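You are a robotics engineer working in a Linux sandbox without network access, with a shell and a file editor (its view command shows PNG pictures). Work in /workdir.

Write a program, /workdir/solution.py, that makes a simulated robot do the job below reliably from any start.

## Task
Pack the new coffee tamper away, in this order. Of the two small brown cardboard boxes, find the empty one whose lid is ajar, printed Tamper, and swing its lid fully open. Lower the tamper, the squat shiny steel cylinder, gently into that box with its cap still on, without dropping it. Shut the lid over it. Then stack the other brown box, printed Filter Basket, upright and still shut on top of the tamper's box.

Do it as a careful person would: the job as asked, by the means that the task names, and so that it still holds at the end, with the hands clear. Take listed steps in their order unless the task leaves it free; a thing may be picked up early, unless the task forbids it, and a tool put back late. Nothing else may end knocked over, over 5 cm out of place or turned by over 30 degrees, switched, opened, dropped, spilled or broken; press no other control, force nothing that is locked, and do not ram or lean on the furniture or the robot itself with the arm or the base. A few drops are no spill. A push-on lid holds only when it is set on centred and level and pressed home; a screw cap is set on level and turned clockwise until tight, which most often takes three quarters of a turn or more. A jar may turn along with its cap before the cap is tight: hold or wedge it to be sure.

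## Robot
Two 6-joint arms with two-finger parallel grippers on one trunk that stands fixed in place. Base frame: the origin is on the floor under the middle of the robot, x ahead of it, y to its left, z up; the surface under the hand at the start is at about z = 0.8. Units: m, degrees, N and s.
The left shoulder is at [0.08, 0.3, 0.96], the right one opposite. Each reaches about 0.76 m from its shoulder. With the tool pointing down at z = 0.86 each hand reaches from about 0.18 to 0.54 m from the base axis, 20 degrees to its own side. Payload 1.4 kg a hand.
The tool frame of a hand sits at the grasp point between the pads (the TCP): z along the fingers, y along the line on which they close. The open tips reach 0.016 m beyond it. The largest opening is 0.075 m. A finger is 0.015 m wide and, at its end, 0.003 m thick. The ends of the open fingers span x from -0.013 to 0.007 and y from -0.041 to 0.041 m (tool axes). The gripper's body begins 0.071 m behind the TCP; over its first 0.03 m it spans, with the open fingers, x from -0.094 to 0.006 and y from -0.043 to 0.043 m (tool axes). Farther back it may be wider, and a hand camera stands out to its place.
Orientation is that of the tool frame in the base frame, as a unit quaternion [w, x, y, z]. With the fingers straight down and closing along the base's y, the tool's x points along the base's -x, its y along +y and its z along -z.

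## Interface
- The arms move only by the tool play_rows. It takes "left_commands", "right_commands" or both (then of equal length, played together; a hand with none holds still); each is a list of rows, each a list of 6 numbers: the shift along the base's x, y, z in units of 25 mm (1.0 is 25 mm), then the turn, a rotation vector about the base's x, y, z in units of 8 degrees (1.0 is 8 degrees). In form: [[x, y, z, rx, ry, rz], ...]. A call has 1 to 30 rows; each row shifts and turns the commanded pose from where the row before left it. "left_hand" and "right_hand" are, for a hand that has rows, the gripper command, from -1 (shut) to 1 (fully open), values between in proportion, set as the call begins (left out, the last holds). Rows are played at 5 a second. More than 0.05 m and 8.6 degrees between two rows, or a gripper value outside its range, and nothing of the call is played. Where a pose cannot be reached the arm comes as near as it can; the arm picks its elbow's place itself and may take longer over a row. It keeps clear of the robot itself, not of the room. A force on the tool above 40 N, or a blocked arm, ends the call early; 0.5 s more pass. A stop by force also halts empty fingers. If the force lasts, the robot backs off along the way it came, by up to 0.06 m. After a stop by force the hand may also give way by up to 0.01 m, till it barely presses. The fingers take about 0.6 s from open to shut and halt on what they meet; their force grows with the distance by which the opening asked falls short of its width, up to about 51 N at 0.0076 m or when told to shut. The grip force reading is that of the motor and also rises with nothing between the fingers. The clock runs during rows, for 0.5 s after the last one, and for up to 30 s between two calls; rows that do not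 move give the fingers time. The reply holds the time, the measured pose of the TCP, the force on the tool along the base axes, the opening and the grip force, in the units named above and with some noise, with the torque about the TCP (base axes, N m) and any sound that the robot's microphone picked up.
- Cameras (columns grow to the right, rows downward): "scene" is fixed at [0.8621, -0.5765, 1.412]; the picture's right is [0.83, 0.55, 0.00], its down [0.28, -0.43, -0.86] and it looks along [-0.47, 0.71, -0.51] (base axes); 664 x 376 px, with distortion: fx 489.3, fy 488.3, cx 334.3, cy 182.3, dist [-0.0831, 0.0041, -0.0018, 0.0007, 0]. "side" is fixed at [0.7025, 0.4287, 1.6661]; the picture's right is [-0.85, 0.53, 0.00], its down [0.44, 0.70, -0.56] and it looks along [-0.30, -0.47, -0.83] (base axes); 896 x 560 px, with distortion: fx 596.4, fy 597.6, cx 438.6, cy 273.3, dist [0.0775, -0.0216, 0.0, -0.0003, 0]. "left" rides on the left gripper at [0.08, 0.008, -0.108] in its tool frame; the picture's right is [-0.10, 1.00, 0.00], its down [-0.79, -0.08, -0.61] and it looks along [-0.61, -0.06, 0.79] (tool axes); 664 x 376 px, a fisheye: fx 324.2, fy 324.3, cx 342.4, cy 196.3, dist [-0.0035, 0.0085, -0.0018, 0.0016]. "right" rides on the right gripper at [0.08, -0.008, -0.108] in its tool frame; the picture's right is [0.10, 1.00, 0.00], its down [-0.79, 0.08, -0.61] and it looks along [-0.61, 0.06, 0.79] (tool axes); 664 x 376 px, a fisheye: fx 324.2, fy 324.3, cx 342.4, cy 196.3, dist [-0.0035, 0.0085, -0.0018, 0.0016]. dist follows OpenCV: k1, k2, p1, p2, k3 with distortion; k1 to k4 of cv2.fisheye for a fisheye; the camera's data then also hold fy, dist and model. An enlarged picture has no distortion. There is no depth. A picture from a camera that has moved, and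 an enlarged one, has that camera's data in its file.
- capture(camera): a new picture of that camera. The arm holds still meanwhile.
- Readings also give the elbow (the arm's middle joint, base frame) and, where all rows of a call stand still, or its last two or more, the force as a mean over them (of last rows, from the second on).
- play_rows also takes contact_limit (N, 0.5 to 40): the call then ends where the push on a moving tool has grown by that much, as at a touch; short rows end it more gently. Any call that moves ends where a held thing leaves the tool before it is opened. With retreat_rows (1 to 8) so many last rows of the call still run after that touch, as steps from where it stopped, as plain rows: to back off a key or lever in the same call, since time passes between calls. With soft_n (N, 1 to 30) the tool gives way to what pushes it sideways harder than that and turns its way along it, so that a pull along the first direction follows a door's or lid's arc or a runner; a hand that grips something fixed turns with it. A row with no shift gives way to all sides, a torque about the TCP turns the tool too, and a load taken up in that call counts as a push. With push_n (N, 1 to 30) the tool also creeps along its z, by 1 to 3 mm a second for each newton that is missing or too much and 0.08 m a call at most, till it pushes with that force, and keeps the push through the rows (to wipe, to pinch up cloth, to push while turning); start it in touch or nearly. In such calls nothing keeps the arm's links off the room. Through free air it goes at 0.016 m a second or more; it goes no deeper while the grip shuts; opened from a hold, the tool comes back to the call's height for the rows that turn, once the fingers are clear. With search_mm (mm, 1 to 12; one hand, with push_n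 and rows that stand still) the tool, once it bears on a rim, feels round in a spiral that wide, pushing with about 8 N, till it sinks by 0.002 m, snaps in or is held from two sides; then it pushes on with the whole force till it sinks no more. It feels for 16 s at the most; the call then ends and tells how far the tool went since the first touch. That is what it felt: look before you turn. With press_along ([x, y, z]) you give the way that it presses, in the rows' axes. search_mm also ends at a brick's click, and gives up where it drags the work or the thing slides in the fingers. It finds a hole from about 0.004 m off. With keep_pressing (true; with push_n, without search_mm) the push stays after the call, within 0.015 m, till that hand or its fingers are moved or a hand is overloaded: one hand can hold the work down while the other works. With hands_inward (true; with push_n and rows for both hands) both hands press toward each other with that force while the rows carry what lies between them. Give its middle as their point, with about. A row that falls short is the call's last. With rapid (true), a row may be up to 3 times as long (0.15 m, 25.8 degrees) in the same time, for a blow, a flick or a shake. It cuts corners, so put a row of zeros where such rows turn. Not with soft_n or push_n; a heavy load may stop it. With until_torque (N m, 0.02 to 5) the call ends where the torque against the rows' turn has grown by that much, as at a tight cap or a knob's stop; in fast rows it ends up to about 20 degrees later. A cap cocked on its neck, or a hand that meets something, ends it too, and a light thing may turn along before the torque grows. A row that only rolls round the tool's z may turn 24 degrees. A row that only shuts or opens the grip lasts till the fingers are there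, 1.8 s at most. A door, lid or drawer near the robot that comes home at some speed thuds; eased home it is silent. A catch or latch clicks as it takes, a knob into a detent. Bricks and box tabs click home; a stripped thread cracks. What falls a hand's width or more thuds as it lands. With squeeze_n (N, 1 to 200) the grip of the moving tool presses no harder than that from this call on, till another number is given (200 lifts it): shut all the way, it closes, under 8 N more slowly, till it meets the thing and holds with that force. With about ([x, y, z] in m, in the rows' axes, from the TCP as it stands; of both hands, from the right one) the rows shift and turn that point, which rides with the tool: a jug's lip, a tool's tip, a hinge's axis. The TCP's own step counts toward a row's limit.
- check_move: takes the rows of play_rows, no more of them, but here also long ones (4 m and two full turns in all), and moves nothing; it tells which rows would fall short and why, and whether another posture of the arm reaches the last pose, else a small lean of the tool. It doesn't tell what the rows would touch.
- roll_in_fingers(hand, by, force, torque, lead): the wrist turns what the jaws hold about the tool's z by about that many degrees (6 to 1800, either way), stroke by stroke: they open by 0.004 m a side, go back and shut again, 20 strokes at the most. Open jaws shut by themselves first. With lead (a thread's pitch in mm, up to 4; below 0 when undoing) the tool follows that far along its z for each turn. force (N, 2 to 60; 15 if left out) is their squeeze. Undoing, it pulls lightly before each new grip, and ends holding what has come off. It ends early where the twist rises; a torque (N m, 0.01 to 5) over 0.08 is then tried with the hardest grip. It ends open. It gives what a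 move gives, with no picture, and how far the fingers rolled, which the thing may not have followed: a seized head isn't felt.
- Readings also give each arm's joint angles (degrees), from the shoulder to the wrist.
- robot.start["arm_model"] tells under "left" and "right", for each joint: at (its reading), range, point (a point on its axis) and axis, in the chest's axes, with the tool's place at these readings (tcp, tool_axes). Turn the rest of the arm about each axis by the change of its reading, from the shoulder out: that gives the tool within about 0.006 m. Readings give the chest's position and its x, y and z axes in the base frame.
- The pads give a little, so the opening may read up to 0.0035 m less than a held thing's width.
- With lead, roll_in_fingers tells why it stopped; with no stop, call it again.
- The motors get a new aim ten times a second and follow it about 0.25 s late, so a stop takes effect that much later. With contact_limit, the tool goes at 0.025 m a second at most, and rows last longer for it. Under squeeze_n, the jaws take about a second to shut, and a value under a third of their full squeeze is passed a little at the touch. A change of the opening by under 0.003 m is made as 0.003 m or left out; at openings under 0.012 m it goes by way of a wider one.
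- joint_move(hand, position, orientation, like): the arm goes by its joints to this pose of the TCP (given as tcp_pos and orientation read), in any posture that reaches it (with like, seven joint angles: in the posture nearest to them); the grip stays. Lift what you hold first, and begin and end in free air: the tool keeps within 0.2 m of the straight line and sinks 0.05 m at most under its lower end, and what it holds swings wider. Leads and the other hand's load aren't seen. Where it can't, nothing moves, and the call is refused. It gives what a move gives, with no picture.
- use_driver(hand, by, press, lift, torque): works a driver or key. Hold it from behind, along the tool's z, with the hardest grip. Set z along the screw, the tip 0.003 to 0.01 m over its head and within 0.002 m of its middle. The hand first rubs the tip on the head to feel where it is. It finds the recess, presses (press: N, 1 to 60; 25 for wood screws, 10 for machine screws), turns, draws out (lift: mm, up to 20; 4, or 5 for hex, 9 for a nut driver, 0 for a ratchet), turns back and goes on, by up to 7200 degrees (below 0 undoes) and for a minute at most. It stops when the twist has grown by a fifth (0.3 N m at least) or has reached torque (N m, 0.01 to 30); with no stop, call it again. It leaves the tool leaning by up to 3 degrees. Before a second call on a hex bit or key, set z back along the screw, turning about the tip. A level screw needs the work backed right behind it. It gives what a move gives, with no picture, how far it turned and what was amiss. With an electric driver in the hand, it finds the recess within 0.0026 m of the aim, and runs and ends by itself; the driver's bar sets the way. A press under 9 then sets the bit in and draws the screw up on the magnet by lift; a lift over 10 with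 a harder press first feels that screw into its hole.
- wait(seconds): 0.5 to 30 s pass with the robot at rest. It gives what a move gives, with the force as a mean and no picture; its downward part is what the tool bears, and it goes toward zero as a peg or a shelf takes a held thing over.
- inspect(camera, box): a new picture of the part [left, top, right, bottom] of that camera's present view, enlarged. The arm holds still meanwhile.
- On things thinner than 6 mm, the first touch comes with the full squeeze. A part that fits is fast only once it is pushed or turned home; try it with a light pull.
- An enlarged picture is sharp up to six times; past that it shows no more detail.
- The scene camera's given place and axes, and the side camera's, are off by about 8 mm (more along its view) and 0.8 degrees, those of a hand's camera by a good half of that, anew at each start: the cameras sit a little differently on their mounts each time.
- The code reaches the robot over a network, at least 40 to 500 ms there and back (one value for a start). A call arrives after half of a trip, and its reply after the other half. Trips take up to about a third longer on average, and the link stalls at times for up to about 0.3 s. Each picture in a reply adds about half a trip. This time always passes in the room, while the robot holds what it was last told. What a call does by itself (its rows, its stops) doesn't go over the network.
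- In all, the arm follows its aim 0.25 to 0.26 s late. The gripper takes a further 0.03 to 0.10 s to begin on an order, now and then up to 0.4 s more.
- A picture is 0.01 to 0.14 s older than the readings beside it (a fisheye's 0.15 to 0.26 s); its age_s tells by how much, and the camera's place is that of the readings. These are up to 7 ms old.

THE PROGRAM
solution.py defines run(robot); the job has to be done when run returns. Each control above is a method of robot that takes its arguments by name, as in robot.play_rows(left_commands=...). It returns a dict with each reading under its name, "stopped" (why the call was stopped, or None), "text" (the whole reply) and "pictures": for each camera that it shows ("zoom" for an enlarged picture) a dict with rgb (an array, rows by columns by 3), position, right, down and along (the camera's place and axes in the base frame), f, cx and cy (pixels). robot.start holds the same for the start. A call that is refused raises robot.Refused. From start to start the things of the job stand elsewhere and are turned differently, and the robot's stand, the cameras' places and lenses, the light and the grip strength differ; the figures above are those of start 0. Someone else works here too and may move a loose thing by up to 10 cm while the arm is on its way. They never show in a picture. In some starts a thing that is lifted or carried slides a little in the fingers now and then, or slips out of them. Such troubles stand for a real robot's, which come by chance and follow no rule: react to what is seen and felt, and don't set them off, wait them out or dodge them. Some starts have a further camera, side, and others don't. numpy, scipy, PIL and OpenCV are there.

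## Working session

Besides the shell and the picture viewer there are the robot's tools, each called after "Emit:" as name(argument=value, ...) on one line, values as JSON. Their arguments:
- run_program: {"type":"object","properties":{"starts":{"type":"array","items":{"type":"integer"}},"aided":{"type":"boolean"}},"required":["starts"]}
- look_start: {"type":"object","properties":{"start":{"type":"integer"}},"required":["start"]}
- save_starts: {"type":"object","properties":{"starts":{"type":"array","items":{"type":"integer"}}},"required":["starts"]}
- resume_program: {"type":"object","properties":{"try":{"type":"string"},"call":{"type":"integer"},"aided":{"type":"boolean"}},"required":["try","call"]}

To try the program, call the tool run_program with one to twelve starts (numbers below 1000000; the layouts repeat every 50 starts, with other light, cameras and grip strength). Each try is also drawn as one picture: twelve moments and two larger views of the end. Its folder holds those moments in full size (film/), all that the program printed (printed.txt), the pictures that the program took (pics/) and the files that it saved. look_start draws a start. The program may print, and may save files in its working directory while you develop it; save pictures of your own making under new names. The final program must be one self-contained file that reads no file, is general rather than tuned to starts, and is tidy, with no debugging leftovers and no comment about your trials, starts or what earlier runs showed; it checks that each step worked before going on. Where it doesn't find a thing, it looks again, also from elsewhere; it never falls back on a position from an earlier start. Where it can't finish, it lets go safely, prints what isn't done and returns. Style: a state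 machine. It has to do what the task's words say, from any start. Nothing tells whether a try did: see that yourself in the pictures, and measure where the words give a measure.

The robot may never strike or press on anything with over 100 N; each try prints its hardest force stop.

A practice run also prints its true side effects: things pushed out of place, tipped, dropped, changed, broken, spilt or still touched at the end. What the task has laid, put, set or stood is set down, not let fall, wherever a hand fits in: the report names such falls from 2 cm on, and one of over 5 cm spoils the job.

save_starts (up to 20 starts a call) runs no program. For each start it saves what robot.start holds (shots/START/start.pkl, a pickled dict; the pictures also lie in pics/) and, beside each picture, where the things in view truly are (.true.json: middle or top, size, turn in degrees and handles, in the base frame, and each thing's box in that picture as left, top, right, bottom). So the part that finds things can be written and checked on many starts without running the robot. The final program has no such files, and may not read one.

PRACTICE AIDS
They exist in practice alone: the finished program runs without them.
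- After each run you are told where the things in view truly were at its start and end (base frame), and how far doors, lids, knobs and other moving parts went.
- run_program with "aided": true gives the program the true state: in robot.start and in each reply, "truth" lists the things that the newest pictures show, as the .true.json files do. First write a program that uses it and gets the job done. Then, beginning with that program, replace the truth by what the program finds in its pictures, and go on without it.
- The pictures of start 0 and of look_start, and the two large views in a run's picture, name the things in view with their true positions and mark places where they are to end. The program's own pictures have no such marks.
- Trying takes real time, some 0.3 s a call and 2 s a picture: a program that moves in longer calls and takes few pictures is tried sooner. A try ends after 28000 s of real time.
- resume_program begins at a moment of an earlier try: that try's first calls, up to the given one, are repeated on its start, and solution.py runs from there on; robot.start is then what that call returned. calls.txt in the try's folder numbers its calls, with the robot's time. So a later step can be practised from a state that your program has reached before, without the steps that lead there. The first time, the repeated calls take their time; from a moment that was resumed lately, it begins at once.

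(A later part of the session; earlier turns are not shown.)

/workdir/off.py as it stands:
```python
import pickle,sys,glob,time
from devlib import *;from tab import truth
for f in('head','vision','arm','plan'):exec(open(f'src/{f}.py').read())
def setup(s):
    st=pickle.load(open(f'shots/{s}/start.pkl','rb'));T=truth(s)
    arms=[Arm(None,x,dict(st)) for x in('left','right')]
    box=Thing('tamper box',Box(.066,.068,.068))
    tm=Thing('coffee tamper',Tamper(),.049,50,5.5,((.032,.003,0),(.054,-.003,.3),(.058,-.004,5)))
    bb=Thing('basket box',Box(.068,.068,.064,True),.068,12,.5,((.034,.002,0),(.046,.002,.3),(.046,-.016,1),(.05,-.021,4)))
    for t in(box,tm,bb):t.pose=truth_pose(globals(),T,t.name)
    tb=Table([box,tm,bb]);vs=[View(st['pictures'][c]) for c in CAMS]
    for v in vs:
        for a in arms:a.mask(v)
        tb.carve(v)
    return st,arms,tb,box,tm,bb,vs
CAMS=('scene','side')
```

View /workdir/v/m.png

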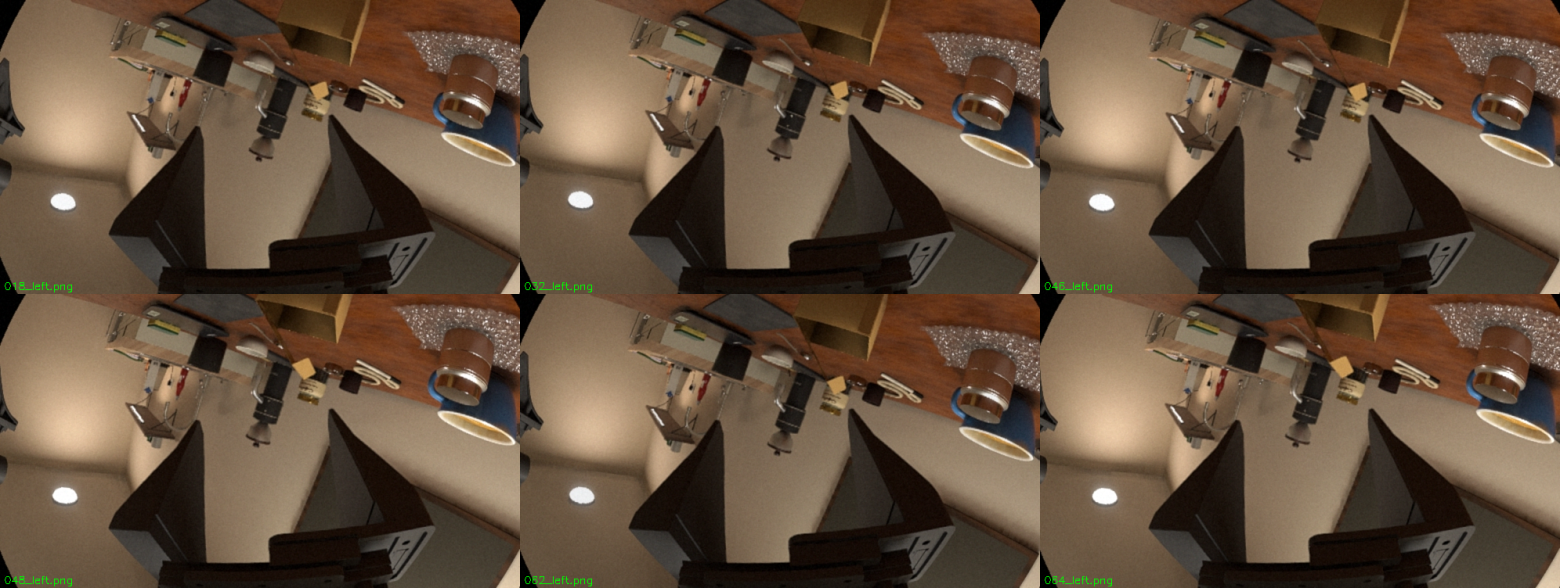

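```bash
cd /workdir; sed -n 400,600p src/job.py
```

```text
    # ---- moving the hands

    def park(self, arm):
        if not arm.resting:
            arm.play(self.table.route(arm, arm.rest))

    def travel(self, arm, pose):
        for other in self.arms:
            if other is not arm:
                self.park(other)
        if np.linalg.norm(pose[0] - arm.pose[0]) < 0.03 and np.linalg.norm(turn_between(arm.pose[1], pose[1])) < 0.2:
            path = straight(arm.pose, pose, 0.08)
        else:
            path = self.table.route(arm, pose, self.grip and (self.cargo, self.grip.at(self.cargo.model.hull())))
        load = self.cargo.weight if self.grip else 0.0
        arm.play([arm.pose] * (5 if load > arm.load else 0) + path, load=load)

    def look_closer(self, thing):
        """Takes a thing's pose anew from the nearer hand."""
        arm = min(self.arms, key=lambda arm: arm.distance_to(thing.pose.p))
        distance = np.clip(arm.distance_to(thing.pose.p) - 0.1, 0.25, 0.56)
        heading = arm.heading_to(thing.pose.p) * arm.outward
        self.travel(arm, arm.lookout(heading, distance, 0.96, np.interp(distance, [0.25, 0.56], [10, 50])))
        self.watch(arm, thing, WIDE)

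    def plan_move(self):
        """The best move for the cargo; none if it is awkward and turning the basket box would help."""
        move = MovePlanner(self.table, self.arms, self.cargo, self.box).plan()
        awkward = move and self.packed and move.cost > 12
        return None if awkward and plan_nudge(self.table, self.arms, self.basket) else move

    def close_in(self, thing, planner):
        """Plans a grasp or push and brings the hand to its beginning, looking again on the way. Returns the plan."""
        for _ in range(4):
            plan = planner() or self.look_closer(thing) or planner()
            if not plan:
                return None
            arm = plan.arm
            self.travel(arm, drawn_back(thing.pose.standing().tool(plan.entry(thing.pose.lid)), FAR))
            if abs(arm.opening - plan.opening) > 0.003:
                arm.set_fingers(plan.opening, 5)
            if self.watch(arm, thing, WIDE) < 0.012:
                break
        first = thing.pose
        for stage, within in ((partial(plan.hover, thing.model), [0.004, 0.001, 0.004]), (plan.entry, thing.leeway)):
            for _ in range(3):
                pose = thing.pose.tool(stage(thing.pose.lid))
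                tolerance = pose[1] / within
                arm.reach(pose, 0.04, tolerance)
                thing.pose = first
                if self.watch(arm, thing, CLOSE) > 0.015:
                    raise Setback(f"the {thing.name} has moved")
                if np.linalg.norm((thing.pose.tool(stage(thing.pose.lid))[0] - arm.pose[0]) @ tolerance) < 1.4:
                    break
        return plan

    def swing_lid(self, opens):
        """Pushes the lid round its hinge with a finger, and returns the arm that did it."""
        box = self.box
        stroke = self.close_in(box, lambda: plan_stroke(self.table, self.arms, box, opens))
        if not stroke:
            raise Setback("no arm can get at the lid")
        arm, lids = stroke.arm, stroke.angles(box.pose.lid)
        for part in np.array_split(lids, 1 + len(lids) // 8):
            corners = [arm.pose] + [box.pose.tool(stroke.pushing(lid)) for lid in part]
            speed = 0.025 if opens or part[-1] > 0.2 else 0.01
            arm.play([pose for a, b in zip(corners, corners[1:]) for pose in straight(a, b, speed)], hold=0)
            self.lid = box.pose.lid = part[-1]
            if part[-1] != stroke.end and not self.lid_follows(arm, opens):
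                arm.line(corners[0], 0.025)
                arm.line(box.pose.tool(stroke.at(part[0], 0.02)), 0.025)
                raise Setback("the lid doesn't follow the finger")
        if not opens:
            arm.touch_down(0.028)
            arm.relax()
        self.lid = box.pose.lid = LID_STOP * opens
        clear = box.pose.tool(stroke.exit())
        arm.line(clear, 0.03)
        arm.line(drawn_back(clear, 0.05))
        return arm

    def press_lid(self, arm, pose):
        """Presses the basket box's lid down in its middle with the shut fingers, and comes back."""
        start, model = arm.pose, self.basket.model
        tip = min(finger_points(0.0, 1, TIP[2:]) @ start[1].T, key=lambda point: point[2])
        on_lid = pose.upright().at(model.seat(False)) - tip, start[1]
        above = raised(on_lid, 0.015 + model.lid_length * math.sin(pose.lid))
        aloft = raised(start, max(above[0][2] - start[0][2], 0))
        arm.line(aloft, opening=0.0, hold=5)
        arm.line(above, 0.05)
        arm.line(raised(on_lid, 0.008), 0.015)
        arm.touch_down(0.022)
        arm.relax()
        arm.line(above, 0.03)
        arm.line(aloft, 0.05)
        arm.line(start, opening=MAX_OPENING, hold=4)

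    def lid_follows(self, arm, opens):
        """Whether the lid, as far as it shows, has come as far as it was pushed, and the box has stayed down."""
        pose = self.box.pose
        seen = self.table.sight(arm.look(), self.box, pose, slack(0.006, 0.004, 4, 3, 10))
        lag, lean = (pose.lid - seen.lid) * (1 if opens else -1), abs(seen.R[:, 2] @ pose.R[:, 0])
        return seen.merit < self.box.model.trust or (lag < np.radians(12) and lean < np.radians(6))

    # ---- carrying

    def fingers_hold(self):
        return -0.006 < self.move.arm.opening - self.cargo.width < 0.012

    def note_grip(self):
        (p, R), pose = self.move.arm.pose, self.cargo.pose
        self.grip = Pose((pose.p - p) @ R, R.T @ pose.R)

    def carried(self):
        p, R = self.move.arm.pose
        return Pose(p + R @ self.grip.p, R @ self.grip.R)

    def over(self, place, height):
        """The tool pose at which the held thing's foot is this high over a place, turned as planned."""
        R = about_z(self.move.turn) @ self.grip.R.T
        p, R = place.tool((height * UP - R @ self.grip.p, R))
        leaned = self.move.arm.attainable((p, R))[1]
        return p + (R - leaned) @ self.grip.p, leaned

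    def check_grip(self, keep=True):
        """Sees how the thing sits in the fingers now, and returns the view."""
        thing, view = self.cargo, self.move.arm.look()
        if not self.fingers_hold():
            raise Setback(f"the {thing.name} has slipped out of the fingers")
        for sigma in (IN_HAND, 3 * IN_HAND):
            thing.pose = fit(view, thing.model, self.carried(), sigma)
            if thing.pose.merit > thing.model.trust:
                self.note_grip()
                return view
        thing.pose = self.carried()
        if keep:
            raise Setback(f"can't make out how the {thing.name} sits in the fingers")

    def replan(self, direct=True):
        move = MovePlanner(self.table, self.arms, self.cargo, self.box).plan(self.move, direct)
        if move is None:
            raise Setback(f"no place to take the {self.cargo.name} to")
        self.move = move
        return self.delivery()

    def delivery(self):
        return State.SET_ASIDE if self.move.place else State.STACK if self.packed else State.LOWER_IN

    def vantage(self, height):
        """A tool pose beside the box and near it, dipped if need be, from which the box shows past the held thing."""
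        arm, held = self.move.arm, self.grip.at(self.cargo.model.hull())
        p, R = self.over(self.box.pose.upright(), height)
        across, wanted = unit(R[:, 1] * [1, 1, 0]), min(0.7 + 0.12 * self.vain_looks, 0.95)
        askew = min(0.012 * (1 + self.vain_looks), 0.035)

        def option(side, back, dip):
            shift = side * across - back * np.cross(across, UP) + 0.03 * dip * UP
            pose = p + shift, rotvec(dip * across) @ R
            points = np.vstack([arm.shape(pose, MAX_OPENING)[0], Pose(*pose).at(held)])
            way_in = points - np.linspace(0, 0.8, 7)[:, None, None] * shift
            unseen = max(wanted - arm.would_show(self.box, raised(pose, askew), held), 0)
            cost = (2 * unseen + 3 * np.linalg.norm(shift) + 0.4 * dip + 0.5 * np.linalg.norm(pose[0] - arm.pose[0])
                    + 0.02 / max(arm.kin.inverse(*pose)[1], 0.01)
                    + 100 * max(0.02 - self.table.gaps(way_in, 0.0, [self.cargo]).min(), 0)
                    + 20 * self.table.crowding(self.table.clutter, points, 0.0))
            return cost, pose

        options = itertools.product((-0.11, -0.08, 0.08, 0.11), (0, 0.02, 0.045, 0.075, 0.11), (0, 0.2, 0.4))
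        return min(itertools.starmap(option, options), key=lambda entry: entry[0])[1]

    def bring_over(self, height):
        """Looks at the box from beside it, then brings the held thing over it, this high above its foot."""
        arm, box = self.move.arm, self.box
        for _ in range(3):
            level = box.pose.upright().p[2]
            self.travel(arm, self.vantage(height + 0.005))
            view = self.check_grip()
            self.vain_looks += 1
            moved = self.watch(arm, box, WIDE, view)
            self.vain_looks = 0
            if moved > 0.05 or arm.kin.inverse(*self.over(box.pose, height))[1] < 0:
                raise Setback("the box has moved")
            if moved < 0.02 and abs(box.pose.upright().p[2] - level - 0.005) < 0.016:
                break
        arm.line(self.over(box.pose, height), 0.06)

    def centre(self, aim, sigma):
        """Brings the tamper to just over the box's rim, looking and correcting. Returns the last view."""
        arm, rim = self.move.arm, self.box.model.height
        for height in rim + np.array([0.013, 0.007, 0.007, 0.007, 0.007]):
            arm.reach(aim(height), 0.03, np.eye(3) / [0.0008, 0.0008, 0.003])
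            view = self.check_grip()
            self.watch(arm, self.box, sigma, view)
            if height < rim + 0.01 and np.linalg.norm((aim(height)[0] - arm.pose[0])[:2]) < 0.0012:
                break
        return view

    def enter_box(self):
        """Lowers the tamper most of the way into the box. If it meets the rim it is lifted again, and the next try
        goes by the height at which that was felt, and shies away from the side to which the box has dragged it."""
        arm, box, rim = self.move.arm, self.box, self.box.model.height
```

```bash
cd /workdir; grep -n "^def \|^class \|    def " src/plan.py; grep -n "def sight" -A28 src/plan.py; grep -n "^def fit(" -A52 src/vision.py
```

```text
8:class Thing:
11:    def __init__(self, name, model, width=0.0, force=0.0, weight=0.0, holds=(), leeway=0.004, cruise=CRUISE):
16:class Table:
21:    def __init__(self, things):
25:    def forget(self):
29:    def carve(self, view, within=2.0):
46:    def sight(self, view, thing, prior, sigma, doubtful=False):
49:        def depth(points):
60:    def gaps(self, points, room, skip=()):
68:    def crowding(heights, points, room):
74:    def free_places(self):
86:    def cost(self, arm, poses, opening, near):
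106:    def route(self, arm, goal, load=None):
137:def grasp(heading, tilt, hold):
145:class Move:
149:    def __init__(self, cost, way, heading, turn, place):
153:    def entry(self, lid):
156:    def hover(self, model, lid):
161:class MovePlanner:
164:    def __init__(self, table, arms, thing, box):
169:    def best_heading(self, way, pose, headings, lift, opening, near=()):
179:    def on_table(self, way, pose):
186:    def at_box(self, way):
200:    def finger_room(self, tool):
207:    def plan(self, begun=None, direct=True):
220:    def move(way, pick, end, place, extra=0.0):
225:    def by_way_of_table(self, first, second, picks, ends):
246:def skew(arm, pose):
251:class Nudge:
256:    def __init__(self, arm, thing, tilt):
265:    def entry(self, lid):
268:    def hover(self, model, lid):
272:def plan_nudge(table, arms, thing):
276:    def cost(nudge):
289:class Stroke:
297:    def __init__(self, box, arm, R, opening, opens):
314:    def profile(self, parts):
325:    def inner_front(self):
329:    def level(self, lid):
336:    def advance(self, lid, front):
343:    def at(self, lid, back=0.0):
346:    def pushing(self, lid):
351:    def slant(self):
357:    def risk(self, lid, pose):
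363:    def angles(self, lid):
367:    def entry(self, lid):
371:    def exit(self):
374:    def hover(self, model, lid):
378:def plan_stroke(table, arms, thing, opens):
46:    def sight(self, view, thing, prior, sigma, doubtful=False):
47-        """Fits a thing in a view, leaving out what other things hide of it.
48-        With a doubtful prior the search goes farther, and the thing's colour has to bear out what it finds."""
49-        def depth(points):
50-            return np.linalg.norm(points.mean(0) - view.p)
51-        screens = [other.pose.at(points) for other in self.things if other.pose and other is not thing
52-                   for points in other.model.screens(other.pose.lid)]
53-        middle = prior.at([[0, 0, thing.model.height / 2]])
54-        view = view.without([points for points in screens if depth(points) < depth(middle) - 0.005])
55-        pose = fit(view, thing.model, prior, sigma, ring=12 * doubtful)
56-        if doubtful:
57-            pose.merit *= min(0.4 + 0.75 * thing.model.likeness(view, pose), 1)
58-        return pose
59-
60-    def gaps(self, points, room, skip=()):
61-        """The least spare room of the points (..., n, 3) to the table top and the things on it."""
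62-        flat = points.reshape(-1, 3)
63-        distances = [thing.model.distance(thing.pose.local(flat), thing.pose.lid) for thing in self.things
64-                     if thing.pose and thing not in skip]
65-        return (np.min(distances + [flat[:, 2] - TABLE_Z], 0).reshape(points.shape[:-1]) - room).min(-1)
66-
67-    @staticmethod
68-    def crowding(heights, points, room):
69-        """How deep the points (..., n, 3) reach under these heights over GRID."""
70-        cell = ((points - GRID[0, 0])[..., :2] / CELL).round().astype(int)
71-        i, j = (np.clip(cell[..., k], 0, heights.shape[k] - 1) for k in (0, 1))
72-        return np.maximum(heights[i, j] - (points[..., 2] - room - TABLE_Z), 0).max(-1)
73-
74-    def free_places(self):
506:def fit(view, model, prior, sigma, maps=None, tries=12, ring=0):
507-    """The best fit near the prior. While that is doubtful, narrower searches begin at poses round it and on a ring
508-    farther out. Last come poses nearer to the camera and farther, as a thin wall's two edges look alike."""
509-    def worth(pose):
510-        return pose.merit + 0.5 * pose.lid_support - 0.007 * ((pose.change / sigma) ** 2).sum()
511-
512-    maps = maps or EdgeMaps(view, prior.at([0, 0, 0.05]), 0.1 + 3 * sigma[:3].max())
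513-    fits = [refine(view, model, prior, sigma, x) for x in (search(view, model, prior, sigma, maps), np.zeros(7))]
514-    starts = 0.8 * np.random.default_rng(0).normal(size=(tries + ring, 7))
515-    for count, x in enumerate(starts[tries:]):
516-        x[:] = np.r_[2.1 * about_z(2.4 * count)[:2, 0], 0.6 * x[2:]]
517-    for x in starts * sigma:
518-        if max(pose.support for pose in fits) > model.trust + 0.14:
519-            break
520-        fits.append(refine(view, model, prior, sigma, x + search(view, model, prior.moved(x), sigma / 2, maps)))
521-    x, ray = max(fits, key=worth).change, np.r_[unit(prior.at([0, 0, 0.06]) - view.p), np.zeros(4)]
522-    fits += [refine(view, model, prior, sigma, x + by * sigma[2] * ray) for by in (-0.65, 0.65, -1.3, 1.3)[:tries]]
523-    return max(fits, key=worth)
524-
525-
526-def recognise(view, model, place, yaws, lids):
527-    """The best fit near a place, at any of the yaws; further lids are tried only while it is doubtful."""
528-    sigma = slack(0.012, 0.008, 3 if view.fisheye else 1, 8, 6)
529-    maps, fits = EdgeMaps(view, place + 0.05 * UP, 0.14), []
530-    for lid in lids:
531-        for yaw in yaws:
532-            fits.append(fit(view, model, Pose(place, about_z(yaw), lid), sigma, maps, 3 // len(yaws)))
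533-            fits[-1].merit *= model.likeness(view, fits[-1]) * min(fits[-1].seen / 0.6, 1)
534-        best = max(fits, key=lambda pose: pose.rank)
535-        if best.rank > 0.72 or max(pose.support for pose in fits) < 0.45:
536-            break
537-    return best
538-
539-
540-def fit_lid(view, model, pose):
541-    """The best fit of a box that should be shut, with its lid free and its hinge on any side."""
542-    model, maps = Box(2 * model.a, 2 * model.b, model.height), EdgeMaps(view, pose.at(0.05 * UP), 0.12)
543-    priors = [Pose(pose.p, pose.R @ about_z(turn), lid)
544-              for turn in np.radians([0, 90, 180, 270]) for lid in (0, 0.2, 0.45)]
545-    fits = [fit(view, model, prior, slack(0.004, 0.004, 2, 2, 6), maps, 0) for prior in priors]
546-    return max(fits, key=lambda seen: seen.support + 0.5 * seen.lid_support)
547-
548-
549-def slack(shift, height, tilt, yaw, lid):
550-    """How far a pose may be off: metres, metres, degrees, degrees, degrees."""
551-    return np.r_[shift, shift, height, np.radians([tilt, tilt, yaw, lid])] + 1e-5
```

```bash
cd /workdir; sed -n 1,8p src/plan.py; sed -n 84,160p src/plan.py; sed -n 245,430p src/plan.py; grep -n "def would_show" -A22 src/arm.py; grep -n "FAR\|NEAR" src/*.py
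```

```text
# ---------------------------------------------------------------- what stands on the table

CRUISE = 0.125      # how high above the table a hand travels: clear also of what the cameras can't make out


class Thing:
        return GRID[coarse][wanted], room[coarse][wanted]

    def cost(self, arm, poses, opening, near):
        """How awkward these tool poses are; infinite if one is out of reach or collides.
        near pairs the things that the hand may come close to with their poses, or with None if it may touch them."""
        solved = [arm.kin.inverse(*pose) for pose in poses]
        reach = min(room for _, room in solved)
        if reach < 0.02:
            return np.inf
        shapes = [arm.shape(pose, opening) for pose in poses]
        points, room = np.array([points for points, _ in shapes]), shapes[0][1]
        flat, flat_room = points.reshape(-1, 3), np.tile(room, len(poses))
        for thing, pose in near:
            if pose and (thing.model.distance(pose.local(flat), pose.lid) < flat_room).any():
                return np.inf
        gap = self.gaps(points, room, [thing for thing, _ in near]).min()
        if gap < 0 or np.linalg.norm(points - arm.neighbour, axis=-1).min() < 0.14:
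            return np.inf
        swing, roll = abs(solved[0][0] - arm.kin.rest)[4:]
        return ((0.1 / reach) ** 2 + (max(0.025 - gap, 0) / 0.012) ** 2 + 0.3 * swing ** 2 + 0.1 * roll ** 2
                + self.crowding(self.clutter, points, room).max() / 0.02)

    def route(self, arm, goal, load=None):
        """Poses to the goal that pass over what stands between; load is (thing, points in the tool's frame)."""
        speed = 0.1 if load else 0.15
        path = arm.swing(goal, speed)
        lifts, needed = np.arange(0, 0.2, 0.01), []
        widened = cv2.dilate(self.clutter, disc(7))
        cruise = load[0].cruise if load else CRUISE
        for p, R in path:
            away = min(np.linalg.norm((p - end[0])[:2]) for end in (path[0], goal))
            heights = (widened if away > 0.04 else self.clutter) + 0.025
            points, room = arm.shape((p, R), MAX_OPENING)
            if load:
                points, room = np.vstack([points, p + load[1] @ R.T]), np.r_[room, np.zeros(len(load[1]))]
            points = points + lifts[:, None, None] * UP
            clear = self.gaps(points, room, load[:1] if load else ()) > 0.026
            clear &= self.crowding(heights, points, room) == 0
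            clear &= points[..., 2].min(-1) > TABLE_Z + min(cruise, 2.5 * (away - 0.02))
            needed.append(lifts[np.argmax(clear) if clear[-1] else -1])
        along = np.arange(len(path)) * 0.2 * speed
        lifts = (np.array(needed) - 0.7 * np.maximum(abs(along - along[:, None]) - 0.03, 0)).max(1)
        path = [raised(pose, lift) for pose, lift in zip(path, lifts)]
        return straight(arm.pose, path[0], 0.6 * speed) + path[1:] + straight(path[-1], goal, 0.6 * speed)


# ---------------------------------------------------------------- planning a move of a thing

FAR, NEAR = 0.088, 0.035       # how far the hand stands back for its first and its second look
RELEASE = 0.0025               # how far the fingers open inside the box
TILTS = np.radians(np.r_[-18:40:6, 40:62:3, 63:73:2])


def grasp(heading, tilt, hold):
    """The tool's pose in a thing's frame; hold is the fingertips' (height, shift along the heading)."""
    R = pointing(heading, tilt)
    ahead = hold[1] + 0.009 * math.sin(tilt)
    tip = np.array([ahead * math.cos(heading), ahead * math.sin(heading), hold[0] + 0.0066 * abs(math.sin(tilt))])
    return tip - R @ TIP, R


class Move:
    """A way to hold a thing (arm, tilt, hold) and the heading of the grasp; then how far the thing is to be turned
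    against its seat, which is a free place on the table, or None for the tamper's box."""

    def __init__(self, cost, way, heading, turn, place):
        self.cost, self.way, self.heading, self.turn, self.place = cost, way, heading, turn, place
        self.arm, self.opening = way[0], MAX_OPENING

    def entry(self, lid):
        return grasp(self.heading, *self.way[1:])

    def hover(self, model, lid):
        """Just above the thing: from here a finger that misses lands on its top and doesn't push it away."""
        return raised(self.entry(lid), model.height + 0.007 - self.way[2][0])



def skew(arm, pose):
    """How far a box's nearest face is turned away from facing the arm."""
    return wrap(pose.yaw - arm.heading_to(pose.p), np.pi / 2)


class Nudge:
    """Tool poses, in a box's frame, of a push near its nearest corner that turns a face toward the arm."""

    opening = 0.0

    def __init__(self, arm, thing, tilt):
        heading, off = arm.heading_to(thing.pose.p) - thing.pose.yaw, skew(arm, thing.pose)
        side = np.sign(off)
        self.arm, self.turn = arm, side * SKEW_LEFT - off
        touch = about_z(heading + off) @ [-thing.model.a - 0.004, side * (thing.model.b - 0.009), 0.026]
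        way = about_z(heading + off + self.turn / 2 + 0.45 * side)[:, 0]
        R = pointing(heading, tilt)
        self.start, self.end = ((touch + by * way - R @ TIP, R) for by in (-0.008, 0.09 * abs(self.turn)))

    def entry(self, lid):
        return self.start

    def hover(self, model, lid):
        return drawn_back(self.start, NEAR)


def plan_nudge(table, arms, thing):
    """The easiest push for the nearer arm, or None."""
    arm, box = min(arms, key=lambda arm: arm.distance_to(thing.pose.p)), thing.pose.standing()

    def cost(nudge):
        poses = [drawn_back(nudge.start, FAR), nudge.start]
        return max(table.cost(arm, [box.tool(pose) for pose in poses], 0.0, [(thing, box)]),
                   table.cost(arm, [box.tool(nudge.end)], 0.0, [(thing, None)]))

    if abs(skew(arm, box)) < SKEW_LEFT + 0.1:
        return None
    nudge = min((Nudge(arm, thing, tilt) for tilt in np.radians(range(44, 64, 2))), key=cost)
    return nudge if np.isfinite(cost(nudge)) else None


# ---------------------------------------------------------------- planning a stroke that swings the lid

class Stroke:
    """Tool poses, in the box's frame, at which a finger just touches the lid to open it or to shut it."""

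    # The lid's angle (degrees) and how far below its edge the finger is (mm). Under a low lid the finger rises
    # faster than the edge, so that friction helps; later it keeps pace with it, so that the box stays down.
    OPENING = [38, 66, 90, 115, 156], [24, 14, 10, 9, 12]
    SHUTTING = [6, 40, 90, 150], [1, 8, 11, 19]

    def __init__(self, box, arm, R, opening, opens):
        self.box, self.arm, self.R, self.opening, self.opens = box, arm, R, opening, opens
        self.push = np.array([-1.0 if opens else 1.0, 0, 0])
        self.end = np.radians(156 if opens else 6)
        sides = [1, -1] if opening == 0 else [-np.sign(R[:, 1] @ self.push)]
        self.parts = [np.vstack([finger_part(opening, side, part) for side in sides]) @ R.T for part in (0, 1)]
        self.idle = np.vstack([finger_part(opening, -sides[0], part) for part in (0, 1)]) @ R.T
        points = np.vstack(self.parts)
        self.heights = points[:, 2].min() + np.arange(0, 0.06, 0.0005)
        self.front = self.profile(self.parts)
        self.corner = self.heights[(self.front - 1.5 * self.heights).argmax()]
        fronts = np.interp(self.corner + np.array([0.002, 0.012, 0.022]), self.heights, self.front)
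        self.overhang = math.atan2(np.diff(fronts).max(), 0.01)
        foremost = np.interp(points[:, 2], self.heights, self.front) - points @ self.push < 0.002
        touching = points[foremost & (points[:, 2] < self.corner + 0.012), 1]
        self.middle = (touching.min() + touching.max()) / 2

    def profile(self, parts):
        """How far these convex sets of points reach toward the lid at each of the heights."""
        fronts = [np.full(len(self.heights), -1.0)]
        for points in filter(len, parts):
            outline = cv2.convexHull(np.float32([points @ self.push, points[:, 2]]).T.copy())[:, 0]
            outline = np.roll(outline, -outline[:, 1].argmin(), 0)
            front, heights = outline[:outline[:, 1].argmax() + 1].T
            fronts.append(np.interp(self.heights + 1e-6, heights, front, left=-1.0, right=-1.0))
        return np.max(fronts, 0)

    @cached_property
    def inner_front(self):
        """The front of only as much of the finger as is well within the lid's width."""
        return self.profile([part[abs(part[:, 1] - self.middle) < self.box.b - 0.008] for part in self.parts])

    def level(self, lid):
        fold, edge = self.box.lid_edges(lid)
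        depth = np.interp(np.degrees(lid), *(self.OPENING if self.opens else self.SHUTTING)) / 1000
        if self.opens:
            return max(edge[2] - depth - self.corner, self.box.height + 0.006 - self.heights[0])
        return fold[2] - depth - np.interp(np.degrees(lid), [30, 80], [self.heights[0], self.corner])

    def advance(self, lid, front):
        """How far along the push the tool is where this front meets the lid."""
        fold, edge = self.box.lid_edges(lid)
        section = np.vstack([np.linspace(self.box.hinge, fold, 128), np.linspace(fold, edge, 20)])
        fronts = np.interp(section[:, 2] - self.level(lid), self.heights, front, left=-1.0)
        return min((section @ self.push - fronts).min(), 0.2)

    def at(self, lid, back=0.0):
        return self.push * (self.advance(lid, self.front) - back) + [0, -self.middle, self.level(lid)], self.R

    def pushing(self, lid):
        """A finger that leans over a wide open lid can only drag it up, so it has to bear on its edge."""
        lead = np.interp(self.overhang, [0, 0.8], [0, 0.008]) * np.interp(np.degrees(lid), [80, 120], [0, 1])
        return self.at(lid, 0.0 if self.opens else -lead)

    def slant(self):
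        """How unfit the finger's front is to push the lid: it may lean over it, or hang too low behind its corner."""
        return ((max(self.overhang + 0.17, 0) / (0.15 if self.opens else 0.3)) ** 2
                + (max(-0.4 - self.overhang, 0) / 0.25) ** 2
                + (max(self.corner - self.heights[0] - 0.005, 0) / (0.002 if self.opens else 0.008)) ** 2)

    def risk(self, lid, pose):
        """How likely the finger is to pass by the lid's side, or the other one to meet the box or what is in it."""
        slack = self.advance(lid, self.inner_front) - self.advance(lid, self.front)
        gap = min(self.box.distance(pose[0] + self.idle, angle).min() for angle in (lid, 0)) if self.opening else np.inf
        return (slack / 0.002) ** 2 + (max(0.011 - gap, 0) / 0.003) ** 2

    def angles(self, lid):
        begin = lid - 0.1 * self.opens
        return np.linspace(begin, self.end, 2 + int(abs(self.end - begin) / 0.06))

    def entry(self, lid):
        pose = self.at(max(self.angles(lid)[0], 0.1), 0.006 * min(lid, 1.0))
        return pose if self.opens else raised(pose, 0.006 * max(math.cos(lid), 0))

    def exit(self):
        return self.at(self.end, 0.008) if self.opens else raised(self.at(self.end), 0.007)

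    def hover(self, model, lid):
        return drawn_back(self.entry(lid), NEAR)


def plan_stroke(table, arms, thing, opens):
    """The stroke that pushes the lid most squarely and leaves the arm the most room."""
    box, options = thing.pose.standing(), []
    for arm in arms:
        for lean, tilt, cant, turn in itertools.product(np.radians([0, -20, 20, -35, 35, -50, 50, -65, 65]),
                                                        np.radians(range(-10, 79, 8)),
                                                        (0, 0.25, 0.5) if opens else (0, -0.25), (0, 1, 2, 3)):
            heading = arm.heading_to(box.p) - box.yaw + lean
            R = about_z(heading) @ rotvec([0, -tilt, 0]) @ about_z(turn * np.pi / 2 - heading) @ pointing(0, 0)
            R = rotvec([0, cant, 0]) @ R
            if arm.kin.inverse(box.at([0, 0, 0.1]), box.R @ R)[1] < -0.3:
                continue
            for opening in (0.0, MAX_OPENING)[:1 + turn % 2]:
                stroke = Stroke(thing.model, arm, R, opening, opens)
                cost = (stroke.slant() + (tilt / 1.1) ** 2 + abs(cant)
                        + 0.3 * (abs(lean) + (turn % 2 == 0) + arm.resting))
                options.append((cost, len(options), stroke))
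    best, least = None, np.inf
    for cost, _, stroke in sorted(options):
        if cost > least:
            break
        moments = [(lid, [stroke.at(lid)]) for lid in np.linspace(box.lid, stroke.end, 7)]
        moments += [(lid, [drawn_back(pose, by) for by in (0, 0.02, FAR)])
                    for lid, pose in ((box.lid, stroke.entry(box.lid)), (stroke.end, stroke.exit()))]
        worst = 0.0
        for lid, poses in moments:
            near = [(thing, Pose(box.p, box.R, lid))]
            awkward = table.cost(stroke.arm, [box.tool(pose) for pose in poses], stroke.opening, near)
            worst = max(worst, awkward + stroke.risk(lid, poses[0]))
            if cost + worst >= least:
                break
        else:
            best, least = stroke, cost + worst
    return best
322:    def would_show(self, thing, tool, held):
323-        """The share of a thing's outline that the camera would show at a tool pose, past the held points."""
324-        (view, then), tool, pose = self.last_look, Pose(*tool), thing.pose.upright()
325-        P, _, _, visible = thing.model.outline(pose.local(tool.at(then.local(view.p))), pose.lid)
326-        return view.without([then.at(held)]).shows(view.pixels(then.at(tool.local(pose.at(P[visible]))))).mean()
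327-
328-    def mask(self, view):
329-        """Marks what this arm hides in another camera's view."""
330-        (p, R), joints = self.pose, self.joints(self.pose)
331-        ball = 0.05 * unit(block_points([-1] * 3, [1] * 3, 4))
332-        for a, b in zip(joints, joints[1:]):
333-            view.block(np.vstack([a + ball, b + ball]))
334-        fingers = [finger_points(self.opening, side, FINGER_SECTIONS[:, 0]) for side in (1, -1)]
335-        for part in HAND_BLOCKS + fingers:
336-            view.block(p + part @ R.T, round(0.015 * view.scale(p)))
337-
338-    def calibrate(self):
339-        """Finds how the camera really sits on the hand from the open fingers' outline."""
340-        parts = [segment(*(FINGER_OUTLINE[i:i + 2] + [0, self.opening / 2, 0]) * [1, side, 1], STEP, 0.001, 0.003)
341-                 for side in (1, -1) for i in range(len(FINGER_OUTLINE) - 1)]
342-        pic, (p, R) = self.picture(), self.pose
343-        P, T, kind = map(np.concatenate, zip(*parts))
344-        P, T, feat = p + P @ R.T, T @ R.T, features(pic["rgb"], 0.8)
src/dev.py:44:    im = cv2.warpAffine(im, M, (size, size), flags=cv2.INTER_LINEAR)
src/job.py:182:        arm.line(drawn_back(start, FAR))
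src/job.py:196:        arm.line(drawn_back(arm.pose, FAR))
src/job.py:208:        arm.line(drawn_back(arm.pose, NEAR), opening=MAX_OPENING)
src/job.py:232:        arm.line(level if there < here + 2 else drawn_back(arm.pose, NEAR), 0.03)
src/job.py:438:            self.travel(arm, drawn_back(thing.pose.standing().tool(plan.entry(thing.pose.lid)), FAR))
src/plan.py:132:FAR, NEAR = 0.088, 0.035       # how far the hand stands back for its first and its second look
src/plan.py:175:            poses = [tool, raised(tool, lift), drawn_back(tool, FAR)]
src/plan.py:269:        return drawn_back(self.start, NEAR)
src/plan.py:277:        poses = [drawn_back(nudge.start, FAR), nudge.start]
src/plan.py:375:        return drawn_back(self.entry(lid), NEAR)
src/plan.py:400:        moments += [(lid, [drawn_back(pose, by) for by in (0, 0.02, FAR)])
src/vision.py:118:    out = cv2.remap(image, flat[..., 0], flat[..., 1], cv2.INTER_LINEAR, borderMode=cv2.BORDER_REPLICATE)
src/vision.py:156:        free = cv2.resize(1 - view.blocked[crop], rgb.shape[1::-1], interpolation=cv2.INTER_NEAREST)
```

```bash
cd /workdir; cat src/dev.py; cat t_plan.py; sed -n 425,505p src/vision.py
```

```text
# ===== DEV
import pickle, io, contextlib, traceback, time
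SCENE_ONLY = False
BREAK = None
if BREAK:
    def _broken(self, *a): raise Setback('forced')
    setattr(Job, BREAK, _broken); MOST_SETBACKS = 1
TN = {'tamper': 'coffee tamper'}
class Rec:
    def __init__(s, robot):
        s.r = robot; s.start = robot.start; s.Refused = robot.Refused; s.log = []; s.truth = {}; s.n = 0; s.npic = 0
        s.see(robot.start); s.state = {k: v for k, v in robot.start.items() if k != 'pictures'}
    def see(s, r):
        s.fresh = {t['name'] for t in r.get('truth', [])}
        for t in r.get('truth', []): s.truth[t['name']] = t
    def __getattr__(s, name):
        def f(**k):
            r = getattr(s.r, name)(**k); s.see(r); s.n += 1
            s.state.update({a: b for a, b in r.items() if a != 'pictures'})
            s.log.append((name, k, {a: b for a, b in s.state.items() if a != 'arm_model'}, {c: {a: b for a, b in p.items() if a != 'rgb'} for c, p in r['pictures'].items()}))
            if name == 'play_rows':
                h = 'left' if 'left_commands' in k else 'right'
                extra = [l[:170] for l in r['text'].split('\n') if not l.startswith(('left_', 'right_', 'chest', 't:', 'truth', 'stops so')) and 'joints allow' not in l and l.strip()]
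                a = JOB.arms[h == 'right']; lag = (a.target[0] - np.array(r[h + '_tcp_pos'])) * 1000
                print('    #%d t%.0f %s n%d' % (s.n, r['t'], h[0], len(k[h + '_commands'])), r[h + '_tcp_pos'], 'lag', lag.round(1), 'F', r[h + '_ft_force'], 'op', r[h + '_opening'], r[h + '_finger_force'], s.brief(), *(['!!', extra] if extra else []))
            return r
        return f
    def brief(s):
        T = s.truth
        if not T: return ''
        f = lambda n: '%s/%s' % ([round(x * 1000) for x in T[n]['centre']], T[n]['tilt']) if n in s.fresh else '-'
        return '| B%s L%s %s' % (f('tamper box'), T.get('tamper box lid', {}).get('now'), f('basket box' if JOB.packed else 'coffee tamper'))
    def pose(s, name):
        t = s.truth.get(TN.get(name, name))
        if not t or t['name'] not in s.fresh: return None
        if name == 'tamper': return Pose(np.array(t['centre']) - [0, 0, .040])
        return Pose(np.array(t['centre']) - [0, 0, t['size'][2] / 2], about_z(np.radians(t['yaw'] + 90)), np.radians(s.truth.get(name + ' lid', {}).get('now', 0)))
def overlay(v, m, p, size=300, rad=0.085, text=''):
    c = v.pixels(p.at([0, 0, 0.055])); r = rad * v.scale(p.at([0, 0, 0.055])); S = size / 2 / r
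    M = np.array([[S, 0, size / 2 - S * c[0]], [0, S, size / 2 - S * c[1]]])
    im = (255 * (v.rgb[:, :, ::-1] / 255.) ** 0.75).astype(np.uint8); im[v.blocked > 0] = im[v.blocked > 0] * 0.75 + np.array([50, 0, 0])
    im = cv2.warpAffine(im, M, (size, size), flags=cv2.INTER_LINEAR)
    P, T, k, vis = m.outline(p.local(v.p), p.lid)
    for u in v.pixels(p.at(P[vis])): cv2.circle(im, tuple((np.clip(u @ M[:, :2].T + M[:, 2], -999, 999) * 4).round().astype(int)), 4, (0, 255, 0), -1, cv2.LINE_AA, 2)
    cv2.putText(im, text + ' m%.2f s%.2f v%.2f' % (p.merit, p.support, p.seen), (3, 14), 0, 0.45, (255, 255, 255), 1)
    return im
SHOTS = []; FITS = []; DEPTH = [0]
def desc(p):
    return '%s yaw %.1f tilt %s lid %.1f m%.2f s%.2f l%.2f v%.2f' % ((p.p * 1000).round(1), np.degrees(p.yaw), np.degrees(p.R[:2, 2]).round(1), np.degrees(p.lid), p.merit, p.support, p.lid_support, p.seen)
def traced(fn):
    def g(view, model, *a, **kw):
        DEPTH[0] += 1; pose = fn(view, model, *a, **kw); DEPTH[0] -= 1
        if not DEPTH[0]:
            name = next(t.name for t in JOB.table.things if t.model is model); tp = REC.pose(name)
            err = ' ERR %s y%.1f l%.1f' % (((pose.upright().p - tp.p) * 1000).round(1), np.degrees(wrap(pose.yaw - tp.yaw, np.pi / 2)) * (name != 'tamper'), np.degrees(pose.lid - tp.lid)) if tp else ''
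            print('  f%d #%d %s %s' % (len(SHOTS), REC.n, fn.__name__[:3], name), desc(pose) + err)
            SHOTS.append(overlay(view, model, pose, text='f%d' % len(SHOTS)))
            FITS.append(dict(n=REC.n, name=name, fn=fn.__name__, p=pose.p, R=pose.R, lid=pose.lid, merit=pose.merit, cam=(view.p, view.R), blocked=np.packbits(view.blocked), shape=view.blocked.shape, truth=dict(REC.truth)))
        return pose
    return g
fit = traced(fit); recognise = traced(recognise); fit_lid = traced(fit_lid)
def stated(name):
    fn = getattr(Job, name)
    def g(self):
        print('==', name.upper(), '#%d' % REC.n); return fn(self)
    setattr(Job, name, g)
for _s in State:
    if _s is not State.DONE: stated(_s.name.lower())
_mp = MovePlanner.plan
def _plan(self, *a):
    m = _mp(self, *a)
    print('  plan', m and (m.arm.side, round(np.degrees(m.way[1])), m.way[2], round(np.degrees(m.heading)), 'cost %.1f' % m.cost, m.place and m.place.p.round(3).tolist(), 'turn', round(np.degrees(m.turn)))); return m
MovePlanner.plan = _plan
_bw = MovePlanner.by_way_of_table
def _by(self, *a):
    pickle.dump((self.table.empty[0], self.table.clutter, self.table.free_places()), open('table_%03d.pkl' % REC.n, 'wb'))
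    ms = list(_bw(self, *a)); best = {}
    for m in filter(None, ms): k = tuple(m.place.p[:2].round(2).tolist()); best[k] = round(min(best.get(k, 99), m.cost), 1)
    print('  spots', {k: float(v) for k, v in best.items()}); return ms
MovePlanner.by_way_of_table = _by
_ps = plan_stroke
def plan_stroke(*a):
    k = _ps(*a)
    print('  plan', k and (k.arm.side, 'tilt %.0f' % np.degrees(np.arccos(-k.R[2, 2])), 'over %.0f' % np.degrees(k.overhang), k.opening)); return k
_pn = plan_nudge
def plan_nudge(*a):
    k = _pn(*a)
    print('  plan nudge', k and (k.arm.side, 'tilt %.0f' % np.degrees(np.arccos(-k.start[1][2, 2])), 'turn %.0f' % np.degrees(k.turn))); return k
def run(robot):
    global REC, JOB
    REC = Rec(robot); t0 = time.process_time()
    with open('out.txt', 'w') as f, contextlib.redirect_stdout(f):
        try:
            JOB = Job(REC); JOB.cameras = JOB.cameras[-1:] if SCENE_ONLY else JOB.cameras; JOB.run()
        except Exception: traceback.print_exc(file=f)
        print('cpu %.0f' % (time.process_time() - t0), 'mounts', [(a.mount * 1000).round(1).tolist() for a in JOB.arms])
    pickle.dump((REC.log, {k: v for k, v in robot.start.items() if k != 'pictures'}), open('log.pkl', 'wb'))
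    pickle.dump(FITS, open('fits.pkl', 'wb'))
    for i, im in enumerate(SHOTS): cv2.imwrite('fit_%03d.jpg' % i, im)
exec(open('off.py').read())
def dm(m,th):
    if not m:return 'NONE'
    g=m.entry(0);R=g[1];tilt=np.degrees(np.arcsin(-R[2,0]));tip=g[0]+R@TIP
    return '%s%3.0f h%2.0f c%4.1f%s'%(m.arm.side[0],tilt,tip[2]*1000,m.cost,' @%d'%(np.degrees(m.heading+m.turn)%360).round() if not m.place else ' >(%.2f,%.2f)'%tuple(m.place.p[:2]))
def ds(k):
    if not k:return 'NONE'
    return '%s t%2.0f o%3.0f %s'%(k.arm.side[0],np.degrees(np.arccos(-k.R[2,2])),np.degrees(k.overhang),'open' if k.opening else 'shut')
for s in range(int(sys.argv[1]),int(sys.argv[2])):
    st,arms,tb,box,tm,bb,vs=setup(s);t0=time.time();out=[]
    out.append(ds(plan_stroke(tb,arms,box,True)));box.pose.lid=np.radians(150)
    def mv(th):
        r=[]
        for i in range(3):
            m=MovePlanner(tb,arms,th,box).plan();r.append(dm(m,th))
            if not m or not m.place:break
            th.pose=Pose(m.place.p,m.place.R@about_z(m.turn))
        return ', '.join(r)
    out.append(mv(tm));tm.pose=None
    out.append(ds(plan_stroke(tb,arms,box,False)));box.pose.lid=0
    out.append(mv(bb))
    print(s,' | '.join(out),'%.0fs'%(time.time()-t0),flush=True)

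    def upright(self):
        """Without the lean that an error in the camera's direction lends it."""
        turn = rotvec(np.cross(self.R[:, 2], UP) / np.sinc(math.acos(min(self.R[2, 2], 1.0)) / np.pi))
        pivot = self.at([0, 0, 0.06]) if self.hand is None else self.hand
        return Pose(pivot + turn @ (self.p - pivot), turn @ self.R, self.lid)

    def standing(self):
        """Upright and at the table's height, however high the camera has placed it."""
        pose = self.upright()
        pose.p[2] = np.clip(pose.p[2], TABLE_Z, TABLE_Z + 0.004)
        return pose

    def moved(self, x):
        """Shifted by x[:3], turned about its top by x[3:6], the lid by x[6]."""
        pivot, turn = self.at([0, 0, 0.06]), rotvec(x[3:6])
        pose = Pose(pivot + turn @ (self.p - pivot) + x[:3], turn @ self.R, self.lid + x[6])
        pose.change = x
        return pose


def linearise(view, model, pose):
    """The model's visible edge points in the picture, and how they move with the pose."""
    eye = pose.local(view.p)
    P, T, kind, visible = model.outline(eye, pose.lid)
    swung = model.outline(eye, pose.lid + 1e-4)[0]
    P, T, kind, swung = P[visible], T[visible], kind[visible], swung[visible]
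    world = pose.at(P)
    uv, n = view.normals(world, T @ pose.R.T)
    arm = world - pose.at([0, 0, 0.06])
    shifted = [world + 1e-4 * e for e in np.eye(3)] + [world + 1e-4 * np.cross(e, arm) for e in np.eye(3)]
    J = (view.pixels(np.array(shifted + [pose.at(swung)])) - uv) / 1e-4
    return uv, n, kind, J


def search(view, model, prior, sigma, maps):
    """The pose near the prior whose outline lies best on the picture's edges, by narrowing samples."""
    rng = np.random.default_rng(0)
    mean, cov = np.zeros(7), np.diag(sigma ** 2)
    first = int(np.clip(0.35 * sigma[:3].max() * maps.per_metre, 1, 5))
    for width in np.linspace(first, 0.6, 8).round().astype(int):
        uv, n, _, J = linearise(view, model, prior.moved(mean))
        x = rng.multivariate_normal(mean, cov, 2500 if width == first else 900)
        moved = uv + ((x - mean) @ J.reshape(7, -1)).reshape(len(x), -1, 2)
        merit = maps.score(moved, n, width) - 0.003 * ((x / sigma) ** 2).sum(1)
        best = x[np.argsort(-merit)[:25]]
        mean = best[:8].mean(0)
        cov = 0.7 * (best - mean).T @ (best - mean) / len(best) + 0.15 * cov + np.diag((0.03 * sigma) ** 2)
    return mean


def refine(view, model, prior, sigma, x):
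    """Least squares on the nearest edges, beginning at the prior moved by x."""
    per_mm = view.scale(prior.at([0, 0, 0.05])) / 1000
    for reach_mm in (2.5, 1.8, 1.2, 1.2):
        reach = max(reach_mm * per_mm, 1.0 + reach_mm / 2)
        uv, n, kind, J = linearise(view, model, prior.moved(x))
        shown = view.shows(uv)
        if shown.sum() < 12:
            return prior.moved(x)
        offset, strength = find_edges(view.features, uv[shown], n[shown], reach, kind[shown])
        A = (J[:, shown] * n[shown]).sum(2).T
        noise = max(0.5 * per_mm, 0.8)
        trust = strength ** 2 / (strength ** 2 + 0.03 ** 2) / noise ** 2
        dx = np.zeros(7)
        for _ in range(5):
            w = trust / (1 + ((offset - A @ dx) / (0.35 * reach)) ** 2)
            H = A.T @ (w[:, None] * A) + np.diag(sigma ** -2.0)
            dx = np.linalg.solve(H, A.T @ (w * offset) - x / sigma ** 2)
        x = x + dx
    pose = prior.moved(x)
    match = np.exp(-0.5 * ((offset - A @ dx) / (1.1 * noise)) ** 2) * trust * noise ** 2
    on_lid = abs(J[6, shown]).sum(1) > 0.01
    pose.support = float(match.mean())
    pose.lid_support = float((match[on_lid].sum() + 2) / (on_lid.sum() + 4))
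    pose.seen = float(shown.mean())
    pose.merit = pose.support * min(1.0, pose.seen / 0.3) * min(1.0, pose.lid_support / 0.42)
    pose.hand = view.hand
    return pose
```

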